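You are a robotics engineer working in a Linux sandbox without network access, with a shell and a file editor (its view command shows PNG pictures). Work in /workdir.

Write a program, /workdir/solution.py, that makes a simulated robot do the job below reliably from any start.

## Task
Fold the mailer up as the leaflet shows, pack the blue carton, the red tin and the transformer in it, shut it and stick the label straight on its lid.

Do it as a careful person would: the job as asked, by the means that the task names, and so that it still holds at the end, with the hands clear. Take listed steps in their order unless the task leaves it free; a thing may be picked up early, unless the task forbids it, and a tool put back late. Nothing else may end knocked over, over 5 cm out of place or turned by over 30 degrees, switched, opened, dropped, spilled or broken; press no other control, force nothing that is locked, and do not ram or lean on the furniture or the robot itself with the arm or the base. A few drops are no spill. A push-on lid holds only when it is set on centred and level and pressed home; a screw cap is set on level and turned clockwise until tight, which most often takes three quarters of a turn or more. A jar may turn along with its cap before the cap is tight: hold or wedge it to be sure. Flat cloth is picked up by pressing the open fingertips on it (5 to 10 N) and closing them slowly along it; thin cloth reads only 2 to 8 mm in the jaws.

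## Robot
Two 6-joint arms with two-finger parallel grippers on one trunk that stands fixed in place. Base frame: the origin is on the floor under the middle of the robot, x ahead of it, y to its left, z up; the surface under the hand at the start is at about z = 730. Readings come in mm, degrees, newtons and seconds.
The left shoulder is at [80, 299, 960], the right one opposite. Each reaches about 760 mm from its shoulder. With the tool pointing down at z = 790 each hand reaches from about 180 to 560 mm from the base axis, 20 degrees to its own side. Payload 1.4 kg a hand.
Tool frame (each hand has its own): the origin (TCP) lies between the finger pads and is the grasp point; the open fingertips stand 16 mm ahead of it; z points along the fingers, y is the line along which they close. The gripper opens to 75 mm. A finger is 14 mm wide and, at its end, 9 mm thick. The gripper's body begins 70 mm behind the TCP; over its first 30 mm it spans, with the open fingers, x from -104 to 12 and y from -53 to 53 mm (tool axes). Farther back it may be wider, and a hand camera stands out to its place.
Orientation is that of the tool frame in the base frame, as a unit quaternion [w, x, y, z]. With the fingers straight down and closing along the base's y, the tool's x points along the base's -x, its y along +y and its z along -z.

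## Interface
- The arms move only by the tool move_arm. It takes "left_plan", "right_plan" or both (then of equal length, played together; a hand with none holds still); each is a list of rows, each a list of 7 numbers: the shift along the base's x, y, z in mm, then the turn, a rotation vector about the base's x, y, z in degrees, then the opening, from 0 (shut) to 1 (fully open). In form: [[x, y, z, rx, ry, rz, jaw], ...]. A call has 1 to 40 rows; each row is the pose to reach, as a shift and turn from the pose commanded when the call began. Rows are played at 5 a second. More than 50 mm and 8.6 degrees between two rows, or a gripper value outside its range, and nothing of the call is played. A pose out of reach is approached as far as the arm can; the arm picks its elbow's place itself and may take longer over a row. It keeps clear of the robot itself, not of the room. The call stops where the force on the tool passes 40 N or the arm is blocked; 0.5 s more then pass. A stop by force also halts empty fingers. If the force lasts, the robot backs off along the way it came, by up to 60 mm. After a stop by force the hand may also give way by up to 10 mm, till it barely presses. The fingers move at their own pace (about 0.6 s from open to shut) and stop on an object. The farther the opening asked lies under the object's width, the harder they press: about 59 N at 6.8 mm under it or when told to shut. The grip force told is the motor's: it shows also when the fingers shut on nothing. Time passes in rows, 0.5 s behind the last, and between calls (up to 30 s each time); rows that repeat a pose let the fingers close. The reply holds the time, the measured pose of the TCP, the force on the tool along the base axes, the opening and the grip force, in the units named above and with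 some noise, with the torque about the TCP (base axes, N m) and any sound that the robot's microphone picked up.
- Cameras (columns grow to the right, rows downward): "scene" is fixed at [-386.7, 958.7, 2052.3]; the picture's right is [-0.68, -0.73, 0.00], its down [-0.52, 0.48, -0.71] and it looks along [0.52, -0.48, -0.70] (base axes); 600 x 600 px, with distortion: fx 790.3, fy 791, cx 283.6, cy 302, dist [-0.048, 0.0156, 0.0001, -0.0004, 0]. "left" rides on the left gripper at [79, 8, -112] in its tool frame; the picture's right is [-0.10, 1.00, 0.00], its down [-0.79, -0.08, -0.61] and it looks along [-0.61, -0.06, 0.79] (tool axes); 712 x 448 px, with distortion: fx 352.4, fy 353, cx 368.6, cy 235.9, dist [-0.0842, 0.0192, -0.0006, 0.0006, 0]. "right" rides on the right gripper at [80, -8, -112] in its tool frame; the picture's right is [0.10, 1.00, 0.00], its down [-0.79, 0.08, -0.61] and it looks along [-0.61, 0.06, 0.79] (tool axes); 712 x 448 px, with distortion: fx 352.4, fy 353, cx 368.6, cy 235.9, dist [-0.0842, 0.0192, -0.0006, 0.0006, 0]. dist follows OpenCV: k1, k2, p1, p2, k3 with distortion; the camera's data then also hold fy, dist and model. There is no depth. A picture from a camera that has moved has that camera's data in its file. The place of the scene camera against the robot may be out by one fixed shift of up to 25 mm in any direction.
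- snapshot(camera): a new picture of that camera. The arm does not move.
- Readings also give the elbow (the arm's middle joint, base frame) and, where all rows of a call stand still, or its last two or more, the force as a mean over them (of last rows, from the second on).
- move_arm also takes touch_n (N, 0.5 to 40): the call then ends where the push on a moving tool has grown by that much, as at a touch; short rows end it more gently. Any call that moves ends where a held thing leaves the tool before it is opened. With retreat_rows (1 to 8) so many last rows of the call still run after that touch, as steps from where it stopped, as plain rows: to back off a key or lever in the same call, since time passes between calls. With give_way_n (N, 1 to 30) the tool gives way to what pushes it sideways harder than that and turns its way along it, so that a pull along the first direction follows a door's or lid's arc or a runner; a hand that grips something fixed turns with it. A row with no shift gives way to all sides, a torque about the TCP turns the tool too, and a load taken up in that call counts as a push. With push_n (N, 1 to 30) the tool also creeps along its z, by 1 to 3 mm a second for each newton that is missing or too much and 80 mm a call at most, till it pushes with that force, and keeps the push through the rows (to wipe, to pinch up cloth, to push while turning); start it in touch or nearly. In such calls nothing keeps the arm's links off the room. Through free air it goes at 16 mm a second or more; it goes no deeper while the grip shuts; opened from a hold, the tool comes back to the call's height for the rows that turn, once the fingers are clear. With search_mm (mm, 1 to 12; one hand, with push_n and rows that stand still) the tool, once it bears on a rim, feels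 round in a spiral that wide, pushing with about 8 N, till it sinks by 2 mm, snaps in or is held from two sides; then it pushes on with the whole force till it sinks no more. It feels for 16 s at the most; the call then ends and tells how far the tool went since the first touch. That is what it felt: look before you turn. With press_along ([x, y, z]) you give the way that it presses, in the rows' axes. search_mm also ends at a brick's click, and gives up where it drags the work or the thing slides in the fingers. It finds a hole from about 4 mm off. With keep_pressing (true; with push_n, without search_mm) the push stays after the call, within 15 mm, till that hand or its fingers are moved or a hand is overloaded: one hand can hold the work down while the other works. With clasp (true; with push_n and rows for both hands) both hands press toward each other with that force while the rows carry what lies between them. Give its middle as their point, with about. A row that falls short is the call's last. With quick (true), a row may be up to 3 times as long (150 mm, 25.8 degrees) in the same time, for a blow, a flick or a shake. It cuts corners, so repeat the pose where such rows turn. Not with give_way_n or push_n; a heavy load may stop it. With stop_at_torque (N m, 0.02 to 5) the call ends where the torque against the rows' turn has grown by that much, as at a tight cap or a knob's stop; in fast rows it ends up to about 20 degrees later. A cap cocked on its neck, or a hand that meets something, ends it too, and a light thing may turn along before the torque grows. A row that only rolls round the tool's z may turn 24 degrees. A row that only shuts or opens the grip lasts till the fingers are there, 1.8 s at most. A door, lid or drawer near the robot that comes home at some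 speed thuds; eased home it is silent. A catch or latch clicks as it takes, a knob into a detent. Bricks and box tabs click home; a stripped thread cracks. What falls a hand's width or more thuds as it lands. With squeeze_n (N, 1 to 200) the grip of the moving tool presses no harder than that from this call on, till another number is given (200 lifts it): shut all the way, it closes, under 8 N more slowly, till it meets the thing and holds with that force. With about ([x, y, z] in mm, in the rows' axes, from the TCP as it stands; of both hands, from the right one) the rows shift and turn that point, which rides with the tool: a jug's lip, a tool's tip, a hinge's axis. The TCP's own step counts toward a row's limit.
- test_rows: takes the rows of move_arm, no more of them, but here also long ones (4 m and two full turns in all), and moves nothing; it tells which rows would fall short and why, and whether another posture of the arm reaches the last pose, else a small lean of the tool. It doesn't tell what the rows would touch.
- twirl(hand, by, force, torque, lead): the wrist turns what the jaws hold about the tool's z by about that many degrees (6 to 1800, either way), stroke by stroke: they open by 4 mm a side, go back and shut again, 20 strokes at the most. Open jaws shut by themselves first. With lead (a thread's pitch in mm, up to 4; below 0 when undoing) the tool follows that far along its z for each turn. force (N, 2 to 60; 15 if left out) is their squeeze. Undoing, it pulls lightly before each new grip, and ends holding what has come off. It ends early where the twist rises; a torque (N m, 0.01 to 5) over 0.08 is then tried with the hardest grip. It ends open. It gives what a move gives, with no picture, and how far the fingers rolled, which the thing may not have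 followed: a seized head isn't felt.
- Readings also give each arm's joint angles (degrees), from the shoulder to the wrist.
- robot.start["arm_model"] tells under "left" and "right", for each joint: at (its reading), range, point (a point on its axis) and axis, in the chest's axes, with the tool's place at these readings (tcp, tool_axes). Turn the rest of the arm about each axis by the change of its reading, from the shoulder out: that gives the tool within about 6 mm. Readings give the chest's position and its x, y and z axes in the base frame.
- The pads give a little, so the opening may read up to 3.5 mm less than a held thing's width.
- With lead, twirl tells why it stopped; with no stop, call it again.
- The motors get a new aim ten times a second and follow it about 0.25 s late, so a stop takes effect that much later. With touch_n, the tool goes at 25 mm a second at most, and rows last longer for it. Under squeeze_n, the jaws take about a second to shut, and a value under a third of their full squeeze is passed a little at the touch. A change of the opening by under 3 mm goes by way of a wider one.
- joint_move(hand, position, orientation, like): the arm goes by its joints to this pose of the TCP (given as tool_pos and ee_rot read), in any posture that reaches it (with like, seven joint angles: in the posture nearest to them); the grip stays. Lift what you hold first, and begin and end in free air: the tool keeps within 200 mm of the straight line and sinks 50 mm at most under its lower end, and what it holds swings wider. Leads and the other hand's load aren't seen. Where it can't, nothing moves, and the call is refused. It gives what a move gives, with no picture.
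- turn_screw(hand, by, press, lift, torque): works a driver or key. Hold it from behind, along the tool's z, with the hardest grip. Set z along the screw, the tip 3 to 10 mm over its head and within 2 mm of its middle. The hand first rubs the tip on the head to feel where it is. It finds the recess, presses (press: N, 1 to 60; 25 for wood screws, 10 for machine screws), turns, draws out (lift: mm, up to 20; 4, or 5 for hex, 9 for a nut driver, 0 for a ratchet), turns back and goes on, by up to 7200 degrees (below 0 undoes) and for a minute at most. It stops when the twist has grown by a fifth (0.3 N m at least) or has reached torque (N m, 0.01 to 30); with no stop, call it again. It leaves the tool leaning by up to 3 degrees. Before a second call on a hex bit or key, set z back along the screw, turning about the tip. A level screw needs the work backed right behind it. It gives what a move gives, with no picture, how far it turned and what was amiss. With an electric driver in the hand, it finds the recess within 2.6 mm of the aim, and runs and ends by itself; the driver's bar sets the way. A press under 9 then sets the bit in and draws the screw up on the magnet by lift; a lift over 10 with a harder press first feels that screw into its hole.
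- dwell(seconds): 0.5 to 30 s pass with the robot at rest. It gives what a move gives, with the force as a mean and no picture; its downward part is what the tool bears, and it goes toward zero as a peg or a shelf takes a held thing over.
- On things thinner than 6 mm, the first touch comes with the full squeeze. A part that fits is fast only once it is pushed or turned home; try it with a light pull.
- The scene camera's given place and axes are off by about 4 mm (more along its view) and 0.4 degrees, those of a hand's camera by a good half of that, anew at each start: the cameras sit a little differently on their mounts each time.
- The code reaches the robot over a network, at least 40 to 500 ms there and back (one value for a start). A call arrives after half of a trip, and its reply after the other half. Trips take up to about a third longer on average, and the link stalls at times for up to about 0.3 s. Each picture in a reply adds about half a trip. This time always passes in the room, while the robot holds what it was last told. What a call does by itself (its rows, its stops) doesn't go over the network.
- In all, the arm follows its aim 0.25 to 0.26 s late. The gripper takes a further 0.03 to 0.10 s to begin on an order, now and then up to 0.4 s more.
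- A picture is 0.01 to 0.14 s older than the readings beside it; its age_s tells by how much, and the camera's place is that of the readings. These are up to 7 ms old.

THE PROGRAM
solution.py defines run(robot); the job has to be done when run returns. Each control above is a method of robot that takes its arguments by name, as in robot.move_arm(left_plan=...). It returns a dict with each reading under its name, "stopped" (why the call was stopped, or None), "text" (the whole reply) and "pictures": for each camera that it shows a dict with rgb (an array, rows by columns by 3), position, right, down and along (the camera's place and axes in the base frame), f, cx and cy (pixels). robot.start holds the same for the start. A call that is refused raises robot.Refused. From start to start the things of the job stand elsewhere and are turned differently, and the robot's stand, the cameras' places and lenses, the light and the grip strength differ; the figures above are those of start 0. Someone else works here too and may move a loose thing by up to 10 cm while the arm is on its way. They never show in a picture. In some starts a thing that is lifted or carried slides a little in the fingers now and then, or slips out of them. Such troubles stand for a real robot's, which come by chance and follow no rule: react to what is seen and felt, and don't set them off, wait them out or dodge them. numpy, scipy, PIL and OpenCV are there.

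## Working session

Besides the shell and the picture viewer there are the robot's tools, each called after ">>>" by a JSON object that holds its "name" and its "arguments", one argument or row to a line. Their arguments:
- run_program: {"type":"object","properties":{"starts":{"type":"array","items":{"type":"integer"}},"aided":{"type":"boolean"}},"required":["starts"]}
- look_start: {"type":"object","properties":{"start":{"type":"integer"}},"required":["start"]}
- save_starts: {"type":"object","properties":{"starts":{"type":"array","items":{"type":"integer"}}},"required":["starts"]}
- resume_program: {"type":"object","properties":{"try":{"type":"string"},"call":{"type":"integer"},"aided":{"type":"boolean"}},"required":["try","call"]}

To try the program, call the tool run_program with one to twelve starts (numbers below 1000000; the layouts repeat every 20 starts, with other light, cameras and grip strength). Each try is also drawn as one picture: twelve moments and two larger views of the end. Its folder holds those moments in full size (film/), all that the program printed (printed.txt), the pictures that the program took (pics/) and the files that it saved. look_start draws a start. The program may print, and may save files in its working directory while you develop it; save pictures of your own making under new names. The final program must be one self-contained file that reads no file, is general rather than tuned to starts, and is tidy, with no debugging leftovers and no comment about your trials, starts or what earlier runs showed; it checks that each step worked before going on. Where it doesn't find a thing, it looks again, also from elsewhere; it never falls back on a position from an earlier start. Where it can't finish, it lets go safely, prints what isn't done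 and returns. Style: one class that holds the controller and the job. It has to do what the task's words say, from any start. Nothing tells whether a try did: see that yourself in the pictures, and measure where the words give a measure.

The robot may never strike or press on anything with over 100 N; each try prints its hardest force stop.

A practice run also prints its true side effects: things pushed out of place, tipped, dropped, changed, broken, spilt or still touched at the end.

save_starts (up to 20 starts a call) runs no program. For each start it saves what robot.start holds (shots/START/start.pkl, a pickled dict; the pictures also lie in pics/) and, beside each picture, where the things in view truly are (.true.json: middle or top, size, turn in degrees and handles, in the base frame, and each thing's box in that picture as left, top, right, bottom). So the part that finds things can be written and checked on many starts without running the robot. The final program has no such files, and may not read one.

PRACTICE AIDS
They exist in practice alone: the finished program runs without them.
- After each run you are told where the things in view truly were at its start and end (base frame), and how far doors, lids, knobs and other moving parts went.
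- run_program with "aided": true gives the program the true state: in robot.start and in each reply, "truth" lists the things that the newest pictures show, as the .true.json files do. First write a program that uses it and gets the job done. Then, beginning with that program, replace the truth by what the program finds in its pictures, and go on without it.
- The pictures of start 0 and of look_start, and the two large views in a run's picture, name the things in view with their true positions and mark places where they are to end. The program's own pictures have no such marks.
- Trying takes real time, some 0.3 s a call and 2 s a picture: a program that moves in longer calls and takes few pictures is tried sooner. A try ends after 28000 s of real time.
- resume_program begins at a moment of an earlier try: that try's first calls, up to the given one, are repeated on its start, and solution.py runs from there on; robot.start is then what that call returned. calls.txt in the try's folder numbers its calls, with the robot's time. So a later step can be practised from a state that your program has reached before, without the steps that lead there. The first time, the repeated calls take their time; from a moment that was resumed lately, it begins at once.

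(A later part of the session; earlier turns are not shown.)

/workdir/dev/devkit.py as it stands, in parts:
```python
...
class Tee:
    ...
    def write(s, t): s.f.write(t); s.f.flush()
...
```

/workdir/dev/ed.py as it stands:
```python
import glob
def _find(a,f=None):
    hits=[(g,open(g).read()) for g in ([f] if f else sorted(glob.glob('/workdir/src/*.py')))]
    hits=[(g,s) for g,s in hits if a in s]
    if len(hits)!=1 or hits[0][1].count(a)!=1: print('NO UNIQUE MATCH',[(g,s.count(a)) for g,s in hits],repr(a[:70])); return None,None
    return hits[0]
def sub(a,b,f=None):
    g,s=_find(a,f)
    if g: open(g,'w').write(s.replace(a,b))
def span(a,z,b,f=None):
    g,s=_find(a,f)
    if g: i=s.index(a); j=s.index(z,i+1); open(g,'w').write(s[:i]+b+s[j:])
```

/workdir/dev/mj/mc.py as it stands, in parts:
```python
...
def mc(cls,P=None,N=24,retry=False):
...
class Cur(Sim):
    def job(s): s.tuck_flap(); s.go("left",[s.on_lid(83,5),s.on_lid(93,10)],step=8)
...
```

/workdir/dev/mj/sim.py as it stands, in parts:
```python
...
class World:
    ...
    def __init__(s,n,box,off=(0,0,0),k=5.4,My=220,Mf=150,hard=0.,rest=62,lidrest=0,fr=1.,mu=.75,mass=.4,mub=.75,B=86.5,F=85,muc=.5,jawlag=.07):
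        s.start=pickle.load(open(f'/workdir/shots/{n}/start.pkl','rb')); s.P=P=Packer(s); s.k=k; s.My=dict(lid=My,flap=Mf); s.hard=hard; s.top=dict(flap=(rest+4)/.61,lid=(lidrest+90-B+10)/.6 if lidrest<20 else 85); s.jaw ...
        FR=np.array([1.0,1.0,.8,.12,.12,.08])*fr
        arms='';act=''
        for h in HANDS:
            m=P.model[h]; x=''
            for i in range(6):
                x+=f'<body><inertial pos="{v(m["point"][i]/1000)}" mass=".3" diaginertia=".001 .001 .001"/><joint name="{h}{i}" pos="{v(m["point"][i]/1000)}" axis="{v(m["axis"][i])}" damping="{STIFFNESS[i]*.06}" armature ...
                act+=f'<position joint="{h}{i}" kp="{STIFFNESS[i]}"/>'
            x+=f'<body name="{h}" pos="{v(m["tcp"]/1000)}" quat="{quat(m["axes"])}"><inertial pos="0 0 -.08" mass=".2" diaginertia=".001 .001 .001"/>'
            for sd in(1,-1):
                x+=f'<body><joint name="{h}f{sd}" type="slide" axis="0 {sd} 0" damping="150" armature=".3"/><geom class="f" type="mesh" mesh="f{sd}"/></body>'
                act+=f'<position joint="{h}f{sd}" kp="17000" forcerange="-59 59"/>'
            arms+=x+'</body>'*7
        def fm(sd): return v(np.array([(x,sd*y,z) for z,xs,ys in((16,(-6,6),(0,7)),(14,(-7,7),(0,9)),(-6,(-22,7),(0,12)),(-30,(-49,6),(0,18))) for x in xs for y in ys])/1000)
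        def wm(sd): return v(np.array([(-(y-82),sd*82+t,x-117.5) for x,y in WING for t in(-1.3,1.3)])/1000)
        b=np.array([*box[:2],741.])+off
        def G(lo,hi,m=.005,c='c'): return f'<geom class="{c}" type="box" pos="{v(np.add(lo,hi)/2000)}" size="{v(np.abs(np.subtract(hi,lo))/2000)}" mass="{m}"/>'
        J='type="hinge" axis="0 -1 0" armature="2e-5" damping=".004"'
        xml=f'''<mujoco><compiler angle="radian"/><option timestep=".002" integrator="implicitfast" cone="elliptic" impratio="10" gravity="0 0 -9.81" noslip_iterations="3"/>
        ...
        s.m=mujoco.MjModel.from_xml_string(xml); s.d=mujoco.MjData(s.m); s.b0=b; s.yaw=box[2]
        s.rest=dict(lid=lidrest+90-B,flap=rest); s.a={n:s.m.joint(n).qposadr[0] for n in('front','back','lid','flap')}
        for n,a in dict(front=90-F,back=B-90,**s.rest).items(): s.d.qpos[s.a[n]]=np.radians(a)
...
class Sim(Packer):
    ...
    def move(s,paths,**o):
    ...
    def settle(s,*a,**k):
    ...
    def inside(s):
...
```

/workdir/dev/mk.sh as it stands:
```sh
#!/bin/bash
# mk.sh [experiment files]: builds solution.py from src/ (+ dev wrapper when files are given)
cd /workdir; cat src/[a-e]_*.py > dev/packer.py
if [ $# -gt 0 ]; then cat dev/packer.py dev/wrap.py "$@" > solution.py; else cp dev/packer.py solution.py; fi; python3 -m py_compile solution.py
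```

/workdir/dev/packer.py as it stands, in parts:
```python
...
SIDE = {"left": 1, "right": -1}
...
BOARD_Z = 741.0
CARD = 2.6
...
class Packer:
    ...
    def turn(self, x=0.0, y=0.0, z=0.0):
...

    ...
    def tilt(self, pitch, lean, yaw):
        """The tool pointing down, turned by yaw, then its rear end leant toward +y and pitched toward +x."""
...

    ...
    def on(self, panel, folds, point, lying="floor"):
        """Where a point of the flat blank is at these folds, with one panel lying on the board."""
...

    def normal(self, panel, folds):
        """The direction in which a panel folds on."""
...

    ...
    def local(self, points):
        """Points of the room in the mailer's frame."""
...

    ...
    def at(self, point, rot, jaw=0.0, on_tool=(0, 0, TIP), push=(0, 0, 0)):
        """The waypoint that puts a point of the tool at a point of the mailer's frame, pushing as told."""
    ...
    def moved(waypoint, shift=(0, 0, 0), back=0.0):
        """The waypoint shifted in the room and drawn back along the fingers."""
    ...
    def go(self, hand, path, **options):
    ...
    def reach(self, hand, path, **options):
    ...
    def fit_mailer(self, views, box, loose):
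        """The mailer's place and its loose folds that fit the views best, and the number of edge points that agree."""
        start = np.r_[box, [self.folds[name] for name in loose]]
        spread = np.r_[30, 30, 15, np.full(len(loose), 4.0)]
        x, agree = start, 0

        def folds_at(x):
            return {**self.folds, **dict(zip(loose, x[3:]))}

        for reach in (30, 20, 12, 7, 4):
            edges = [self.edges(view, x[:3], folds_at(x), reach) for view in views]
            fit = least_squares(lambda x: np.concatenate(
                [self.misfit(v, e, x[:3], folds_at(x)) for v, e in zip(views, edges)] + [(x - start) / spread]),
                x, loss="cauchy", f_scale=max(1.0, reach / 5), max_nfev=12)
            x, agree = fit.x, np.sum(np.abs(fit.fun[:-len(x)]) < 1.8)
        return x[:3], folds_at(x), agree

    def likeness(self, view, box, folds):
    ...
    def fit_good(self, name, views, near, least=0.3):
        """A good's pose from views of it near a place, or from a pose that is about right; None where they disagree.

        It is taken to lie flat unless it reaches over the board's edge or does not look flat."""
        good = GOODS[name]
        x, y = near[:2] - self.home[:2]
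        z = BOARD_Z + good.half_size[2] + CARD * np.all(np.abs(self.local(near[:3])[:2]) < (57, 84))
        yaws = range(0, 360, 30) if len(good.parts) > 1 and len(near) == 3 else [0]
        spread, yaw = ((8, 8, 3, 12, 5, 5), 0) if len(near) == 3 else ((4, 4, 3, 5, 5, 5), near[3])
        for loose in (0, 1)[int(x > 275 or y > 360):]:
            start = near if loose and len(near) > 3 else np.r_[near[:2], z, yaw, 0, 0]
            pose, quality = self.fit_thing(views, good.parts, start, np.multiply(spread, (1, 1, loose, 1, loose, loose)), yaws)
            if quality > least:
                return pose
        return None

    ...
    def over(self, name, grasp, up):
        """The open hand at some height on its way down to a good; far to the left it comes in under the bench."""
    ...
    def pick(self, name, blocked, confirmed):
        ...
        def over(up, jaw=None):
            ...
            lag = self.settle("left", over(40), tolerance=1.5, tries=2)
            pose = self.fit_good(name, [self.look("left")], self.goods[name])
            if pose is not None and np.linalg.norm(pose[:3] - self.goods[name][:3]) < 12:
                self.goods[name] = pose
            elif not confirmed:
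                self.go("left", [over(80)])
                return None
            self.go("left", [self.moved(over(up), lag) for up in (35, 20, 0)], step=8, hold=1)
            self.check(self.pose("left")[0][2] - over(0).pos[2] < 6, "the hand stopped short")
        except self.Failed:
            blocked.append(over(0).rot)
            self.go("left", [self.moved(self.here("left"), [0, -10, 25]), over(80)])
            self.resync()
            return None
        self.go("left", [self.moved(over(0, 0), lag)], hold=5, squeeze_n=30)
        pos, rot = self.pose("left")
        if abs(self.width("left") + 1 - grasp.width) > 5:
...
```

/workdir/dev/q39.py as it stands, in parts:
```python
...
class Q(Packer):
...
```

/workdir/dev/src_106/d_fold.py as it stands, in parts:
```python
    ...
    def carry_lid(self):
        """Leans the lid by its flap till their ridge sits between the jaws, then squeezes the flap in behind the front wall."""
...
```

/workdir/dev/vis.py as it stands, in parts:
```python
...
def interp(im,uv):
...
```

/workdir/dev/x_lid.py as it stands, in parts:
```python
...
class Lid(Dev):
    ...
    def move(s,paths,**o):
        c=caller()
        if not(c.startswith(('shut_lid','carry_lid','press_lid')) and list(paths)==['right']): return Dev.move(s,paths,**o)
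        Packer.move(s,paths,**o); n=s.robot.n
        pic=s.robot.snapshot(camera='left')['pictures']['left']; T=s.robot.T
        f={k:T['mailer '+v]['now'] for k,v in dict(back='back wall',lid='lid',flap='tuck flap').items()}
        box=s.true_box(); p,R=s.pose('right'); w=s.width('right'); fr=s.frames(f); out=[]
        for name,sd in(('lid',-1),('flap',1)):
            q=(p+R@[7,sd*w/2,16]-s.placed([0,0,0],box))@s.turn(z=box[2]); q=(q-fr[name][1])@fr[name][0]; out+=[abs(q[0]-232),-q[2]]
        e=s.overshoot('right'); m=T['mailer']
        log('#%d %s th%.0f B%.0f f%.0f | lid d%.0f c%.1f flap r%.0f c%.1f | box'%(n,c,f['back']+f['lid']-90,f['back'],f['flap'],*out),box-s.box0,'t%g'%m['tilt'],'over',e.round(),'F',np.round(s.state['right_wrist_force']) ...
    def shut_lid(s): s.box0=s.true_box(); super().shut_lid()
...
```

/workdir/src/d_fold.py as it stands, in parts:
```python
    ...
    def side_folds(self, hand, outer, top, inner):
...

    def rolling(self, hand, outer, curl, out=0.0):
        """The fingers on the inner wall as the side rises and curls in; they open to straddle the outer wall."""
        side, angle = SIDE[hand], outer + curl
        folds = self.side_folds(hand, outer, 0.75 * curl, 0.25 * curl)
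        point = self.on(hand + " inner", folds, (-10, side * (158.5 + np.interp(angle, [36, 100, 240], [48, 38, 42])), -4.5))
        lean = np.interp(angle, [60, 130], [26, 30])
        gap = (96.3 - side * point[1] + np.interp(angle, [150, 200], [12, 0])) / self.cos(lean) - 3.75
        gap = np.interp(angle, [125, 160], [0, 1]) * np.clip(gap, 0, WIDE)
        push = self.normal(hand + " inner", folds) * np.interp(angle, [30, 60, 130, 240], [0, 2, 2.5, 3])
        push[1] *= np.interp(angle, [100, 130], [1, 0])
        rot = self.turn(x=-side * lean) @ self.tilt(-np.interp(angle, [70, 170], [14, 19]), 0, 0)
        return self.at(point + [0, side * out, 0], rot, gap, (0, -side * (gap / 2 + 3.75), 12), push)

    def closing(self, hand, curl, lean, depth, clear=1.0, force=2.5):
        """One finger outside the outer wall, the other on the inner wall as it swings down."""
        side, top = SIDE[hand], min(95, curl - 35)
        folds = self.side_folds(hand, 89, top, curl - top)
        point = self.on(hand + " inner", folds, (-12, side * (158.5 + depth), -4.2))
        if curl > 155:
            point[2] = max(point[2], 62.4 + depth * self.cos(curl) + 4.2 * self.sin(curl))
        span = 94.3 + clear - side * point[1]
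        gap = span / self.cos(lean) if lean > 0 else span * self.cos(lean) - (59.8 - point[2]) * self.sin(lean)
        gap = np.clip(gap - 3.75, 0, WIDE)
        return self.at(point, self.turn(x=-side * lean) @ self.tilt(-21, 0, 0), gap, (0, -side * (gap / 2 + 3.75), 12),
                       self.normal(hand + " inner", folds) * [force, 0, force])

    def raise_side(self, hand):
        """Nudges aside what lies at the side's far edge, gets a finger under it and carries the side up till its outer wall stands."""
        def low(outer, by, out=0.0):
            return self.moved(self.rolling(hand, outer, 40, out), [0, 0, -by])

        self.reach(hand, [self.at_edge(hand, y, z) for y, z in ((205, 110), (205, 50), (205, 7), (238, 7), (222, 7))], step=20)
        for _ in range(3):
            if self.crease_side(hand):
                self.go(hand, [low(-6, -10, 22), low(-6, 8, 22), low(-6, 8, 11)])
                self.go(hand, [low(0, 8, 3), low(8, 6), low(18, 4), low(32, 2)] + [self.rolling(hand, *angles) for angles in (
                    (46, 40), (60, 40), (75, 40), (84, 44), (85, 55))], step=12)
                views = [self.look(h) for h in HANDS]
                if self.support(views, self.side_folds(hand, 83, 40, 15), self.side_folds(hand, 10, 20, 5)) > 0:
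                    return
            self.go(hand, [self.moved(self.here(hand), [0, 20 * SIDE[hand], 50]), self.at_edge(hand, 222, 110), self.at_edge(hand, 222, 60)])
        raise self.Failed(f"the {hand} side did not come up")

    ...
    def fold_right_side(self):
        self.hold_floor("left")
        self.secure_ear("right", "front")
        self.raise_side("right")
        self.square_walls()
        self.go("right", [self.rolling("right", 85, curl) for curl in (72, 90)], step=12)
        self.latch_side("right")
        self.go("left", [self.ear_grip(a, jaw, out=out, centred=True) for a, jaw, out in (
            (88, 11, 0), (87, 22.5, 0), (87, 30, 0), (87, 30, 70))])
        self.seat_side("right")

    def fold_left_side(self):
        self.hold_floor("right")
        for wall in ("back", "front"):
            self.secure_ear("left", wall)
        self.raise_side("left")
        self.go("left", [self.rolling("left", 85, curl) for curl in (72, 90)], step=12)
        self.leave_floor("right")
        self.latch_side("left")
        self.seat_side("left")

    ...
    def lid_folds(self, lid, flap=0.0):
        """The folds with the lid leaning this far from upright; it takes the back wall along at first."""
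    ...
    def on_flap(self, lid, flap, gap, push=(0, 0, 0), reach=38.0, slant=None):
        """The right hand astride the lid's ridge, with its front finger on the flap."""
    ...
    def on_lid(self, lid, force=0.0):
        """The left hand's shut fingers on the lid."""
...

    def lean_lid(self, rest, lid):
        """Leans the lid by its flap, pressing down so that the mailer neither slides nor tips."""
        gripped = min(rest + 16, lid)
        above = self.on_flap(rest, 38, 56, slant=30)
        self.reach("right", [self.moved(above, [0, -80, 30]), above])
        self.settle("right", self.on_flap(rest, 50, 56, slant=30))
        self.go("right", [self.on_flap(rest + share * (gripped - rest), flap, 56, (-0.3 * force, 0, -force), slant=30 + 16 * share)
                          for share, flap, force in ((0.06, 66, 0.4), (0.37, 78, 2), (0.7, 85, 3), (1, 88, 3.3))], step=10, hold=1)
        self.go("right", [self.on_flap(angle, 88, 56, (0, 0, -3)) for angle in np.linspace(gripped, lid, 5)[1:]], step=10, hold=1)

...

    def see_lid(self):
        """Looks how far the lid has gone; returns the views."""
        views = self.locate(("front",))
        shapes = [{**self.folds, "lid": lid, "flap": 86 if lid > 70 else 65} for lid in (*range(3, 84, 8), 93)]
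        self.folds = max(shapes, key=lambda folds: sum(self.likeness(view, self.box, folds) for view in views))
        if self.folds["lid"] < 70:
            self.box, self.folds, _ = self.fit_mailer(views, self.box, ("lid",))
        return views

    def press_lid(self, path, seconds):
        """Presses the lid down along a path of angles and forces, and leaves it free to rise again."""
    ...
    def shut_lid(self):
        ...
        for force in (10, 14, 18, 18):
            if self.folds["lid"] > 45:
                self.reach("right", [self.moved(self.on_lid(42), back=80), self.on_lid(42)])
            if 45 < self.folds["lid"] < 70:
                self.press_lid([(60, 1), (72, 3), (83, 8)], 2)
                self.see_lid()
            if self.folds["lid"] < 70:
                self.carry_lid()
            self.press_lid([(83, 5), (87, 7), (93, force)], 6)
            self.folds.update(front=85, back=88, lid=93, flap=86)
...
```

```bash
cd /workdir; cat > dev/q27.py <<'E'
exec(open('/workdir/dev/q39.py').read().split("q=Q(")[0])
q=Q(7,'runs/106_start27/step5.pkl')
for o,c in ((75,40),(84,44),(85,55),(85,63),(85,72),(85,81),(85,90)):
    w=q.rolling('left',o,c); out=[]
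    for sd in(-1,1): out.append(q.local(w.pos+w.rot@[7,sd*w.jaw/2,16])[1:])
    f=q.side_folds('left',o,.75*c,.25*c)
    print(o,c,'jaw %.0f'%w.jaw,'inner',out[0],'outer pad',out[1],'corner1',q.on('left outer',f,(0,151.5,0))[1:],'corner2',q.on('left top',f,(0,158.5,0))[1:],w.push)
for p in((102, 27, 42), (112, 22, 43), (124, 12, 45)):
    w=q.closing('left',*p); print(p,'jaw %.0f'%w.jaw,[q.local(w.pos+w.rot@[7,sd*w.jaw/2,16])[1:] for sd in(-1,1)])
E
python3 dev/q27.py; grep -h "fold_left_side:5\|fold_right_side:5" runs/10[246]_start*/log.txt | sed 's/M([^)]*) y[-0-9]* t[0-9]* //; s/ e[FB][LR]=[-0-9.]*//g; s/ [FB]=[0-9.]*//g' | cut -d' ' -f2- | sort | cut -c1-100 | grep left
```

```text
75 40 jaw 0 inner [95.8 95. ] outer pad [95.8 95. ] corner1 [109.4  57.5] corner2 [107.6  64.9] [ 0.  -1.1 -1. ]
84 44 jaw 3 inner [77.  92.9] outer pad [79.4 91.5] corner1 [100.4  59.3] corner2 [97.1 66.3] [ 0.  -0.1 -1.5]
85 55 jaw 18 inner [68.  87.8] outer pad [84.  78.6] corner1 [99.4 59.5] corner2 [95. 66.] [ 0.   0.  -1.9]
85 63 jaw 32 inner [63.3 83.5] outer pad [90.9 67.6] corner1 [99.4 59.5] corner2 [94.4 65.6] [ 0.   0.  -2.2]
85 72 jaw 47 inner [58.9 77.9] outer pad [99.8 54.3] corner1 [99.4 59.5] corner2 [93.7 65.2] [ 0.   0.  -2.4]
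85 81 jaw 53 inner [55.2 71.7] outer pad [101.4  45. ] corner1 [99.4 59.5] corner2 [93.  64.6] [ 0.   0.  -2.6]
85 90 jaw 54 inner [52.6 65. ] outer pad [99.3 38. ] corner1 [99.4 59.5] corner2 [92.5 64. ] [ 0.   0.  -2.7]
(102, 27, 42) jaw 52 [array([45.9, 52.8]), array([92.5, 29. ])]
(112, 22, 43) jaw 50 [array([46.3, 44. ]), array([93. , 25.1])]
(124, 12, 45) jaw 46 [array([48.7, 33.3]), array([94. , 23.6])]
fold_left_side:5 oL=87.9 tL=77.4 iL=11.2 l e(2,0,-0) F(2,0,0) w54.3
fold_left_side:5 oL=88.3 tL=75.3 iL=11.4 l e(2,1,0) F(-0,-0,4) w54.4
fold_left_side:5 oL=88.5 tL=73.7 iL=13 l e(3,0,-0) F(2,1,2) w54.3
fold_left_side:5 oL=89 tL=74 iL=13.5 l e(2,1,-0) F(-0,1,3) w54.1
fold_left_side:5 oL=89.1 tL=94.4 iL=6.9 l e(0,0,0) F(-2,0,4) w53.7
fold_left_side:5 oL=89.5 tL=71.1 iL=13.3 l e(2,2,-1) F(-0,-1,3) w54.2
fold_left_side:5 oL=89.7 tL=70.1 iL=13.4 l e(1,1,-2) F(1,1,2) w54.3
fold_left_side:5 oL=89.9 tL=72 iL=13.1 l e(1,1,-0) F(1,0,3) w54.2
fold_left_side:5 oL=90 tL=70.7 iL=13.7 l e(3,1,-1) F(1,0,3) w54.2
fold_left_side:5 oL=90 tL=72 iL=13.1 l e(1,0,-1) F(-1,-0,3) w54.2
fold_left_side:5 oL=90 tL=74.4 iL=11.5 l e(2,1,-0) F(2,0,0) w54.4
fold_left_side:5 oL=90.1 tL=70.6 iL=13.4 l e(2,1,-1) F(1,0,4) w54.3
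fold_left_side:5 oL=90.1 tL=72.1 iL=13.1 l e(1,0,-0) F(1,0,4) w54.0
fold_left_side:5 oL=90.1 tL=73.6 iL=11.5 l e(2,1,-1) F(-1,0,2) w54.0
fold_left_side:5 oL=90.2 tL=69.2 iL=13.7 l e(2,1,-2) F(0,0,3) w54.3
fold_left_side:5 oL=90.2 tL=71.2 iL=13.3 l e(1,1,-1) F(1,1,2) w54.2
fold_left_side:5 oL=90.2 tL=72.5 iL=12.8 l e(2,1,-1) F(0,0,4) w54.2
fold_left_side:5 oL=90.3 tL=71.7 iL=11.6 l e(1,1,-1) F(0,0,3) w54.1
fold_left_side:5 oL=90.4 tL=71.3 iL=13.1 l e(2,1,-1) F(0,-0,3) w54.3
fold_left_side:5 oL=90.4 tL=71.5 iL=11.4 l e(2,2,-2) F(0,-1,4) w54.4
fold_left_side:5 oL=90.4 tL=72.5 iL=11.1 l e(3,2,-1) F(-0,-1,4) w54.2
fold_left_side:5 oL=90.5 tL=69.8 iL=13.5 l e(3,1,-1) F(-1,1,5) w54.4
fold_left_side:5 oL=90.5 tL=70.3 iL=13.4 l e(2,1,-1) F(2,0,2) w54.0
fold_left_side:5 oL=90.5 tL=70.8 iL=13.1 l e(2,1,-1) F(-1,0,4) w54.3
fold_left_side:5 oL=90.5 tL=71.6 iL=13.1 l e(1,1,-1) F(-1,0,3) w54.0
fold_left_side:5 oL=90.5 tL=72.8 iL=13.4 l e(1,0,1) F(0,2,4) w54.3
fold_left_side:5 oL=90.5 tL=73.1 iL=13.1 l e(2,1,1) F(-1,1,3) w54.3
fold_left_side:5 oL=90.6 tL=71.1 iL=13.1 l e(1,0,-1) F(0,0,4) w54.5
fold_left_side:5 oL=90.6 tL=71.2 iL=13.5 l e(2,0,-0) F(0,-1,5) w54.2
fold_left_side:5 oL=90.6 tL=72.2 iL=13 l e(2,-0,-0) F(-1,-1,4) w54.3
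fold_left_side:5 oL=90.6 tL=72.5 iL=13.1 l e(1,1,0) F(0,2,3) w54.5
fold_left_side:5 oL=90.8 tL=96.8 iL=1.6 l e(2,17,-19) F(-8,8,35) w52.6
fold_left_side:5 tL=71.4 iL=11.4 l e(1,1,-2) F(1,0,4) w54.4
fold_left_side:5 tL=72.2 iL=11.6 l e(1,1,-1) F(1,2,3) w54.2
fold_left_side:5 tL=74.3 iL=11.5 l e(1,0,-1) F(2,1,1) w54.0
```

```bash
cd /workdir; python3 - <<'E'
import sys; sys.path.insert(0,'/workdir/dev')
from ed import *
sub('''            x, agree = fit.x, np.sum(np.abs(fit.fun[:-len(x)]) < 1.8)
''','''            x, agree = fit.x, np.sum(np.abs(fit.fun[:-len(x)]) < 1.8)
            x[2:] -= 360 * np.round((x - start)[2:] / 360)
''')
sub('''        z = BOARD_Z + good.half_size[2] + CARD * np.all(np.abs(self.local(near[:3])[:2]) < (57, 84))
''','''        inside = np.all(np.abs(self.local(near[:3])[:2]) < (57, 84))
        z = BOARD_Z + good.half_size[2] + CARD * inside - np.interp(x, [290, 325], [0, 11])
''')
sub('over(0).pos[2] < 6, "the hand stopped short"','over(0).pos[2] < 11, "the hand stopped short"')
span('    def rolling(self','    def closing(self','''    def rolling(self, hand, outer, curl, gap=0.0, out=0.0):
        """The inner finger on the inner wall as the side rises and curls in."""
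        side, angle = SIDE[hand], outer + curl
        folds = self.side_folds(hand, outer, 0.75 * curl, 0.25 * curl)
        point = self.on(hand + " inner", folds, (-10, side * (158.5 + np.interp(angle, [36, 100, 240], [48, 38, 42])), -4.5))
        push = self.normal(hand + " inner", folds) * np.interp(angle, [30, 60, 130, 240], [0, 2, 2.5, 3])
        push[1] *= np.interp(angle, [100, 130], [1, 0])
        rot = self.turn(x=-side * np.interp(angle, [60, 130], [26, 30])) @ self.tilt(-np.interp(angle, [70, 170], [14, 19]), 0, 0)
        return self.at(point + [0, side * out, 0], rot, gap, (0, -side * (gap / 2 + 3.75), 12), push)

    def curl_side(self, hand):
        """Opens the jaws to straddle the outer wall, and curls the inner wall over."""
        self.go(hand, [self.rolling(hand, 85, 58, gap) for gap in (30, 44, 57)], step=12, hold=1)
        self.go(hand, [self.rolling(hand, 85, 72, 57), self.rolling(hand, 85, 90, 53.9)], step=12)

''')
sub('self.rolling(hand, outer, 40, out)','self.rolling(hand, outer, 40, out=out)')
sub('(84, 44), (85, 55))]','(84, 44), (85, 55, 18))]')
sub('self.go("right", [self.rolling("right", 85, curl) for curl in (72, 90)], step=12)','self.curl_side("right")')
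sub('self.go("left", [self.rolling("left", 85, curl) for curl in (72, 90)], step=12)','self.curl_side("left")')
span("    def lean_lid(self","    def see_lid(self",'''    def lean_lid(self, rest):
        """Leans an upright lid by its flap, pressing down so that the mailer neither slides nor tips."""
        self.go("right", [self.on_flap(rest + lean, flap, 56, (-0.3 * force, 0, -force), slant=30 + lean)
                          for lean, flap, force in ((1, 66, 0.4), (6, 78, 2), (11, 85, 3), (16, 88, 3.3))], step=10, hold=1)
        self.go("right", [self.on_flap(lid, 88, 56, (0, 0, -3)) for lid in np.linspace(rest + 16, 48, 5)[1:]], step=10, hold=1)

    def tuck_flap(self):
        """The left hand bears on the lid while the right one pushes the flap in behind the front wall."""
        def pushed(lid, flap, reach=38.0):
            force = np.interp(flap, [55, 114], [0, 4]) * self.normal("flap", self.lid_folds(lid, flap))
            return self.on_flap(lid, flap, 68, force, reach)

        def borne(lid):
            return self.on_lid(lid, np.interp(lid - rest, [3, 40], [0, 2.3]))

        rest = self.folds["back"] + self.folds["lid"] - 90
        leaned = rest < 32
        above = self.on_flap(rest, 30, 56, slant=30)
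        self.reach("right", [self.moved(above, [0, -80, 30]), above])
        self.settle("right", self.on_flap(rest, 50 if leaned else 40, 56, slant=30))
        if leaned:
            self.lean_lid(rest)
        else:
            self.go("right", [pushed(rest, flap, 42) for flap in (50, 62, 75)], step=10)
        self.reach("left", [self.moved(self.on_lid(36), [0, 40, 50]), self.on_lid(36), self.on_lid(43)])
        self.go("left", [self.on_lid(48), borne(52)], step=8, hold=1)
        self.go("right", [pushed(52, flap) for flap in (88, 97, 106, 114)], step=10, hold=1)
        for steps in (((57, 38), (62, 38)), ((66, 35), (70, 29))):
            self.move({"left": [borne(lid) for lid, _ in steps], "right": [pushed(lid, 114, reach) for lid, reach in steps]},
                      step=10, hold=1)
        free = self.moved(self.on_flap(70, 80, 68, reach=29), [0, 0, 5])
        self.move({"left": [self.on_lid(74, 4)], "right": [free]}, step=10)
        self.go("right", [self.moved(free, [0, 0, 15], back=80)])

''')
sub('''            if self.folds["lid"] > 45:
                self.reach("right", [self.moved(self.on_lid(42), back=80), self.on_lid(42)])
            if 45 < self.folds["lid"] < 70:
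                self.press_lid([(60, 1), (72, 3), (83, 8)], 2)
                self.see_lid()
            if self.folds["lid"] < 70:
                self.carry_lid()
''','''            if self.folds["lid"] > 45:
                self.reach("left", [self.moved(self.on_lid(42), back=80), self.on_lid(42)])
            if 45 < self.folds["lid"] < 70:
                self.press_lid([(60, 1), (72, 3), (83, 8)], 2)
                self.see_lid()
            if self.folds["lid"] < 70:
                self.tuck_flap()
''')
E
dev/mk.sh; cd dev/mj; python3 - <<'E'
t=open('sim.py').read()
t=t.replace("s.rest=dict(lid=lidrest+90-B,flap=rest)","s.rest=dict(lid=lidrest+90-B,flap=rest)").replace("if lidrest<20 else 85)","if lidrest<20 else min(90,(lidrest+90-B+10)/.6))")
open('sim.py','w').write(t)
E
cat > t4.py <<'E'
from mc import *
s=Cur(0,lidrest=52,rest=52,My=160); s.job(); print(s.inside())
mc(Cur,N=24,retry=True); mc(Cur,N=24)
E
export OMP_NUM_THREADS=1 OPENBLAS_NUM_THREADS=1; python3 t4.py
```

```text
   th56 B88 f52 | lid d6 c35.4 flap r30 c22.1 | box [-0. -0.  0.] F [0. 0. 0.] w56.0 over [-0. -2. -1.]
   th58 B86 f58 | lid d38 c1.6 flap r37 c-0.8 | box [-0. -0.  0.] F [-0.6  0.2  0.4] w68.0 over [-1. -2. -3.]
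   th58 B86 f58 | lid d38 c1.6 flap r37 c-0.8 | box [-0. -0.  0.] F [-0.6  0.1  0.4] w68.0 over [-1. -2. -3.]
   th58 B86 f58 | lid d38 c1.6 flap r37 c-0.8 | box [-0. -0.  0.] F [-0.6  0.1  0.4] w68.0 over [-1. -2. -3.]
   th57 B84 f86 | lid d40 c15.3 flap r35 c-1.0 | box [ 8. -0.  3.] F [-3.7 -1.2  1.1] w68.2 over [-0. -2. -2.]
   th66 B84 f86 | lid d38 c17.0 flap r35 c-1.0 | box [ 8. -0.  3.] F [-3.8 -1.6  0.8] w68.2 over [ 1. -2. -1.]
   th71 B84 f84 | lid d34 c25.5 flap r29 c-0.9 | box [ 8. -0.  3.] F [-2.8 -0.3 -0.6] w68.1 over [ 3. -2. -0.]
   th75 B84 f84 | lid d29 c19.8 flap r21 c21.8 | box [ 8. -0.  3.] F [0. 0. 0.] w68.0 over [-0.  0. -1.]
   th75 B85 f85 | lid d5 c60.1 flap r18 c60.0 | box [ 8. -0.  3.] F [0. 0. 0.] w68.0 over [1. 1. 1.]
   th93 B85 f80 | lid d19 c92.8 flap r65 c55.7 | box [ 8. -0.  3.] F [0. 0. 0.] w68.0 over [1. 1. 1.]
True
None ok 10/24 tipx [-96.5 -95.3 -72.8 -45.2] fmax [ 75.2  86.6  98.  108.5] shift [11.  17.  18.1] tilt 0.2 bad [ 0  1  2  6  8  9 14 15]
None ok 24/24 tipx [-60.7 -55.4 -49.6 -40. ] fmax [104.1 114.  118.3 124. ] shift [0.8 5.1 8.7] tilt 0.0 bad []
```

```bash
cd /workdir; sed -i "s/c.startswith(('shut_lid','carry_lid','press_lid')) and list(paths)==\['right'\])/c.startswith(('tuck_flap','lean_lid','press_lid')) and o.get('step'))/; s/snapshot(camera='left')\['pictures'\]\['left'\]/snapshot(camera='scene')/; s/'w%.1f'%w)/'w%.1f'%w,'L',s.overshoot('left').round(),'wL%.0f wR%.0f'%(T['mailer left lid wing']['now'],T['mailer right lid wing']['now']))/" dev/x_lid.py; dev/mk.sh; sed -n '70,140p' dev/dry.py | cut -c1-220; K=9:10 LIM="shelf=8,arm=12,board=3,joint=2" python3 dev/dry.py 0c20 3c23 7c27 13c33 19c39 15c35 6c26 18c38
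```

```text
    M=d.home[:2]; S={}; out={}; rows=d.rows
    for h in HANDS:
        s_,L=spheres(d,h,'true'); n_=S[h]=spheres(d,h,'nom')[0] if self_by=='nom' else s_-[*d.offs[:2],0,0]; tip=np.char.startswith(L,'tip')|np.char.startswith(L,'fin')
        q=np.array([r[6][h] for r in rows]); lm=d.model[h]['range']
        m=lambda D:(D.min(1),L[D.argmin(1)]); nn=['']*len(rows)
        J=np.degrees(np.minimum(q-lm[:,0],lm[:,1]-q))
        out[h]=dict(joint=(J.min(1),J.argmin(1)),shelf=m(plan.boxd(n_,[-500,-900,49],[165-M[0],900,134])+5),
          feeder=m(plan.boxd(s_,[146,-335,0],[266,-215,75])+99*tip),bench=m(np.minimum(plan.boxd(s_,[-500,d.edge-M[1]+d.offs[1],86],[325,900,123]),plan.boxd(s_,[-400,d.edge-M[1]+109,0],[300,900,450]))),
          leaflet=m(np.where(s_[...,1]<130,(300-s_[...,0])*plan.c(35)+(s_[...,2]+11)*plan.s(35)-s_[...,3],99)),board=m(s_[...,2]-s_[...,3]+99*tip),miss=(-np.array([r[5] for r in rows]),nn))
    v=[];l=[]
    for a,b in zip(S['left'],S['right']):
        D=np.linalg.norm(a[:,None,:3]-b[None,:,:3],axis=2)-a[:,None,3]-b[None,:,3]-10; i,j=np.unravel_index(D.argmin(),D.shape); v.append(D[i,j]); l.append(L[i]+'/'+L[j])
    out['left']['arm']=out['right']['arm']=(v,l); bad={}
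    for i,r in enumerate(rows):
        for h in r[1]:
            for k,(v,l) in out[h].items():
                if v[i]<lim[k]: bad[r[0],h[0],k]=min(bad.get((r[0],h[0],k),(99,'')),(v[i],str(l[i])))
    return bad
def one(a):
    exec(os.environ.get('SET',''),packer.__dict__)
    n,cal=a; d=Dry(n,cal); k0,k1=map(int,os.environ.get("K","0:99").split(':'))
    for k,(name,st) in enumerate(d.steps()[:k1]):
        if k0>=6 and k<k0:
            if k==5:
                d.box=np.array([max(352,d.home[0]),d.home[1]-7,1.5]); d.folds.update(front=86,back=86,**{h+e:v for h in HANDS for e,v in((' front ear',90),(' back ear',90),(' outer',89.5),(' top',88),(' inner',92))})
                d.both(lambda h:d.via(h,d.lookout(h).rot)+[d.lookout(h)])
            if k==7: d.folds.update({h+' wing':88 for h in HANDS})
            if k==8: d.folds['flap']=68
            if k==9: d.folds.update(front=84.5, back=91.3, lid=90, flap=89)
            continue
        if k==k0: d.rows=[]; d.t=0
        try: st()
        except Packer.Failed as e: print(n,name,e,flush=True)
    if d.notes: print(n,'; '.join(d.notes),flush=True)
    lim={**LIM,**eval('dict(%s)'%os.environ.get('LIM',''))}
    return '%d'%n+('' if cal==n else 'c%s'%cal),d.t,audit(d,lim,os.environ.get('BY','nom'))
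if __name__=='__main__':
    from multiprocessing import Pool
    jobs=[tuple(map(int,a.split('c'))) if 'c' in a else (int(a),int(a) if int(a) in CAL else None) for a in sys.argv[1:]]
    res=Pool(2).map(one,jobs); allb={}
    for n,t,bad in res:
        for k,v in bad.items(): allb.setdefault(k,{}).setdefault(v[1],[]).append('%s:%.0f'%(n,v[0]))
    print('sim time %.0f'%res[0][1])
    for k,v in sorted(allb.items()): print(*k,' | '.join(l+' '+' '.join(x) for l,x in v.items()))
sim time 62
```

```bash
cd /workdir; dev/mk.sh dev/x_lid.py; cp -r src dev/src_107
```

```text
(no output)
```

>>> {"name": "run_program", "arguments": {
  "starts": [20,21,23,24,27,28,29,33,37,39,26,36],
  "aided": true
}}

```text
start 20: the program ran to its end; ended at 974 s after 451 calls; force stops 0; side effects: none; picture: runs/107_start20/film.png
truly, at the start (base frame, mm): mailer middle [377.0, 174.0, 742.0], turned -91.0 degrees; blue carton middle [608.0, 436.0, 752.0], turned -58.0 degrees; mailer inside top [381.0, 174.0, 744.0], turned -91.0 degrees; red tin middle [494.0, 436.0, 751.0], turned -180.0 degrees; transformer middle [636.0, 305.0, 752.0], turned -98.0 degrees; label middle [542.0, -103.0, 816.0], turned -91.0 degrees; mailer left front ear middle [292.0, 291.0, 742.0], turned to -0.0 degrees (shut 90.0, open 0.0); mailer right front ear middle [289.0, 59.0, 742.0], turned to -0.0 degrees (shut 90.0, open 0.0); mailer left wall top middle [379.0, 329.0, 742.0], turned to -0.0 degrees (shut 90.0, open 0.0); mailer left inner wall middle [379.0, 361.0, 742.0], turned to -0.0 degrees (shut 90.0, open 0.0); mailer left outer wall middle [379.0, 296.0, 742.0], turned to 0.0 degrees (shut 90.0, open 0.0); mailer right inner wall middle [375.0, -13.0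, 742.0], turned to -0.0 degrees (shut 90.0, open 0.0); mailer right wall top middle [375.0, 19.0, 742.0], turned to -0.0 degrees (shut 90.0, open 0.0); mailer right outer wall middle [376.0, 51.0, 742.0], turned to 0.0 degrees (shut 90.0, open 0.0); mailer front wall middle [290.0, 175.0, 742.0], turned to 0.0 degrees (shut 90.0, open 0.0); mailer left back ear middle [465.0, 289.0, 742.0], turned to 0.0 degrees (shut 90.0, open 0.0)
truly, at the end (base frame, mm): mailer middle [383.0, 175.0, 742.0], turned -85.0 degrees; label middle [382.0, 153.0, 800.0], turned -85.0 degrees; mailer left wall top middle [375.0, 265.0, 800.0], turned to 93.0 degrees (shut 90.0, open 0.0); mailer left front ear middle [340.0, 262.0, 772.0], turned to 89.5 degrees (shut 90.0, open 0.0); mailer left outer wall middle [375.0, 268.0, 772.0], turned to 89.5 degrees (shut 90.0, open 0.0); mailer left lid wing middle [376.0, 257.0, 777.0], turned to 90.4 degrees (shut 90.0, open 0.0); mailer lid middle [384.0, 175.0, 798.0], turned to 91.0 degrees (shut 90.0, open 0.0); mailer front wall middle [323.0, 170.0, 771.0], turned to 86.0 degrees (shut 90.0, open 0.0); mailer tuck flap middle [327.0, 170.0, 770.0], turned to 88.5 degrees (shut 90.0, open 0.0); mailer back wall middle [441.0, 181.0, 772.0], turned to 91.3 degrees (shut 90.0, open 0.0); mailer right wall top middle [392.0, 85.0, 801.0], turned to 89.8 degrees (shut 90.0, open 0.0); mailer right lid wing middle [391.0, 93.0, 777.0], turned to 89.2 degrees (shut 90.0, open 0.0); mailer right front ear middle [357.0, 82.0, 772.0], turned to 89.5 degrees (shut 90.0, open 0.0); packing board middle [447.0, 173.0, 735.0], turned -91.0 degrees; mailer right inner wall middle [391.0, 89.0, 772.0], turned to 89.5 degrees (shut 90.0, open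 0.0); mailer right outer wall middle [392.0, 82.0, 772.0], turned to 89.5 degrees (shut 90.0, open 0.0)
truly, parts that move: mailer left front ear turns from 90 (shut) to 0 (open) degrees: -0 at the start, -14.5 to 162.5 on the way, 89.5 at the end; mailer right front ear turns from 90 (shut) to 0 (open) degrees: -0 at the start, -14.5 to 159.7 on the way, 89.5 at the end; mailer left wall top turns from 90 (shut) to 0 (open) degrees: -0 at the start, -0 to 98.1 on the way, 93 at the end; mailer left inner wall turns from 90 (shut) to 0 (open) degrees: -0 at the start, -0 to 110.8 on the way, 86.3 at the end; mailer left outer wall turns from 90 (shut) to 0 (open) degrees: 0 at the start, -0.9 to 90.5 on the way, 89.5 at the end; mailer right inner wall turns from 90 (shut) to 0 (open) degrees: -0 at the start, -0 to 104.7 on the way, 89.5 at the end; mailer right wall top turns from 90 (shut) to 0 (open) degrees: -0 at the start, -0 to 99 on the way, 89.8 at the end; mailer right outer wall turns from 90 (shut) to 0 (open) degrees: 0 at the start, 0 to 90.5 on the way, 89.5 at the end

start 21: the program ran to its end; ended at 1010 s after 492 calls; force stops 0; side effects: none; picture: runs/107_start21/film.png
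truly, at the start (base frame, mm): mailer middle [322.0, 124.0, 742.0], turned -91.0 degrees; blue carton middle [523.0, 427.0, 752.0], turned 141.0 degrees; mailer inside top [326.0, 124.0, 744.0], turned -91.0 degrees; red tin middle [412.0, 457.0, 751.0], turned -7.0 degrees; transformer middle [421.0, 387.0, 752.0], turned 139.0 degrees; label middle [486.0, -153.0, 816.0], turned -91.0 degrees; mailer right front ear middle [234.0, 9.0, 742.0], turned to -0.0 degrees (shut 90.0, open 0.0); mailer right outer wall middle [320.0, 1.0, 742.0], turned to 0.0 degrees (shut 90.0, open 0.0); mailer left inner wall middle [324.0, 310.0, 742.0], turned to -0.0 degrees (shut 90.0, open 0.0); mailer right wall top middle [320.0, -31.0, 742.0], turned to -0.0 degrees (shut 90.0, open 0.0); mailer front wall middle [234.0, 125.0, 742.0], turned to 0.0 degrees (shut 90.0, open 0.0); mailer left wall top middle [324.0, 279.0, 742.0], turned to -0.0 degrees (shut 90.0, open 0.0); mailer right inner wall middle [319.0, -63.0, 742.0], turned to -0.0 degrees (shut 90.0, open 0.0); mailer right back ear middle [407.0, 7.0, 742.0], turned to 0.0 degrees (shut 90.0, open 0.0); mailer left outer wall middle [323.0, 246.0, 742.0], turned to 0.0 degrees (shut 90.0, open 0.0); packing board middle [392.0, 123.0, 735.0], turned -91.0 degrees
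truly, at the end (base frame, mm): mailer middle [366.0, 119.0, 742.0], turned -87.0 degrees; label middle [364.0, 104.0, 800.0], turned -86.0 degrees; mailer left wall top middle [361.0, 209.0, 800.0], turned to 92.1 degrees (shut 90.0, open 0.0); mailer left outer wall middle [361.0, 212.0, 772.0], turned to 89.5 degrees (shut 90.0, open 0.0); mailer left lid wing middle [361.0, 201.0, 777.0], turned to 88.9 degrees (shut 90.0, open 0.0); mailer left inner wall middle [361.0, 205.0, 772.0], turned to 87.2 degrees (shut 90.0, open 0.0); mailer lid middle [367.0, 119.0, 798.0], turned to 91.0 degrees (shut 90.0, open 0.0); mailer front wall middle [306.0, 115.0, 771.0], turned to 86.0 degrees (shut 90.0, open 0.0); mailer tuck flap middle [310.0, 116.0, 770.0], turned to 88.5 degrees (shut 90.0, open 0.0); mailer back wall middle [425.0, 122.0, 772.0], turned to 91.3 degrees (shut 90.0, open 0.0); label feeder middle [524.0, -154.0, 778.0], turned -91.0 degrees; packing board middle [392.0, 123.0, 735.0], turned -91.0 degrees; mailer right wall top middle [372.0, 29.0, 800.0], turned to 91.5 degrees (shut 90.0, open 0.0); mailer right lid wing middle [371.0, 37.0, 777.0], turned to 89.9 degrees (shut 90.0, open 0.0); mailer right front ear middle [337.0, 27.0, 772.0], turned to 89.5 degrees (shut 90.0, open 0.0); mailer right inner wall middle [372.0, 33.0, 772.0], turned to 87.8 degrees (shut 90.0, open 0.0)
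truly, parts that move: mailer right front ear turns from 90 (shut) to 0 (open) degrees: -0 at the start, -12.4 to 163.5 on the way, 89.5 at the end; mailer right outer wall turns from 90 (shut) to 0 (open) degrees: 0 at the start, 0 to 90.5 on the way, 89.5 at the end; mailer left inner wall turns from 90 (shut) to 0 (open) degrees: -0 at the start, -0 to 109.2 on the way, 87.2 at the end; mailer right wall top turns from 90 (shut) to 0 (open) degrees: -0 at the start, -0.1 to 98.7 on the way, 91.5 at the end; mailer front wall turns from 90 (shut) to 0 (open) degrees: 0 at the start, 0 to 142.2 on the way, 86 at the end; mailer left wall top turns from 90 (shut) to 0 (open) degrees: -0 at the start, -0.1 to 98.8 on the way, 92.1 at the end; mailer right inner wall turns from 90 (shut) to 0 (open) degrees: -0 at the start, -0 to 112.4 on the way, 87.8 at the end; mailer right back ear turns from 90 (shut) to 0 (open) degrees: 0 at the start, -0.5 to 158.6 on the way, 89.5 at the end

start 23: the program ran to its end; ended at 1026 s after 484 calls; force stops 0; side effects: none; picture: runs/107_start23/film.png
truly, at the start (base frame, mm): mailer middle [422.0, 54.0, 742.0], turned -89.0 degrees; blue carton middle [658.0, 344.0, 752.0], turned -112.0 degrees; mailer inside top [426.0, 54.0, 744.0], turned -89.0 degrees; red tin middle [689.0, 246.0, 751.0], turned 155.0 degrees; transformer middle [472.0, 356.0, 752.0], turned 133.0 degrees; label middle [595.0, -218.0, 816.0], turned -89.0 degrees; mailer right front ear middle [337.0, -63.0, 742.0], turned to -0.0 degrees (shut 90.0, open 0.0); mailer front wall middle [334.0, 53.0, 742.0], turned to 0.0 degrees (shut 90.0, open 0.0); mailer left front ear middle [333.0, 169.0, 742.0], turned to -0.0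 degrees (shut 90.0, open 0.0); mailer left inner wall middle [419.0, 241.0, 742.0], turned to -0.0 degrees (shut 90.0, open 0.0); mailer right outer wall middle [424.0, -68.0, 742.0], turned to 0.0 degrees (shut 90.0, open 0.0); mailer left wall top middle [419.0, 209.0, 742.0], turned to -0.0 degrees (shut 90.0, open 0.0); mailer right wall top middle [425.0, -100.0, 742.0], turned to -0.0 degrees (shut 90.0, open 0.0); mailer left outer wall middle [420.0, 177.0, 742.0], turned to 0.0 degrees (shut 90.0, open 0.0); mailer right inner wall middle [425.0, -132.0, 742.0], turned to -0.0 degrees (shut 90.0, open 0.0); mailer right back ear middle [511.0, -60.0, 742.0], turned to 0.0 degrees (shut 90.0, open 0.0)
truly, at the end (base frame, mm): mailer middle [427.0, 49.0, 742.0], turned -86.0 degrees; label middle [428.0, 32.0, 800.0], turned -86.0 degrees; mailer left wall top middle [420.0, 139.0, 800.0], turned to 91.9 degrees (shut 90.0, open 0.0); mailer left front ear middle [385.0, 136.0, 772.0], turned to 89.5 degrees (shut 90.0, open 0.0); cable reeler supply drum middle [170.0, 680.0, 1030.0], turned to 0.0 degrees (shut 0.0, open 360.0); mailer left outer wall middle [420.0, 142.0, 772.0], turned to 89.5 degrees (shut 90.0, open 0.0); mailer left inner wall middle [420.0, 135.0, 772.0], turned to 87.4 degrees (shut 90.0, open 0.0); mailer left lid wing middle [421.0, 130.0, 777.0], turned to 91.1 degrees (shut 90.0, open 0.0); mailer right wall top middle [433.0, -41.0, 801.0], turned to 89.9 degrees (shut 90.0, open 0.0); mailer right front ear middle [398.0, -44.0, 772.0], turned to 89.5 degrees (shut 90.0, open 0.0); mailer right outer wall middle [433.0, -45.0, 772.0], turned to 89.5 degrees (shut 90.0, open 0.0); mailer right inner wall middle [433.0, -38.0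, 772.0], turned to 89.4 degrees (shut 90.0, open 0.0); mailer right lid wing middle [432.0, -33.0, 777.0], turned to 90.6 degrees (shut 90.0, open 0.0); mailer front wall middle [366.0, 44.0, 771.0], turned to 86.0 degrees (shut 90.0, open 0.0); mailer lid middle [427.0, 49.0, 798.0], turned to 91.0 degrees (shut 90.0, open 0.0); mailer tuck flap middle [370.0, 45.0, 770.0], turned to 88.5 degrees (shut 90.0, open 0.0)
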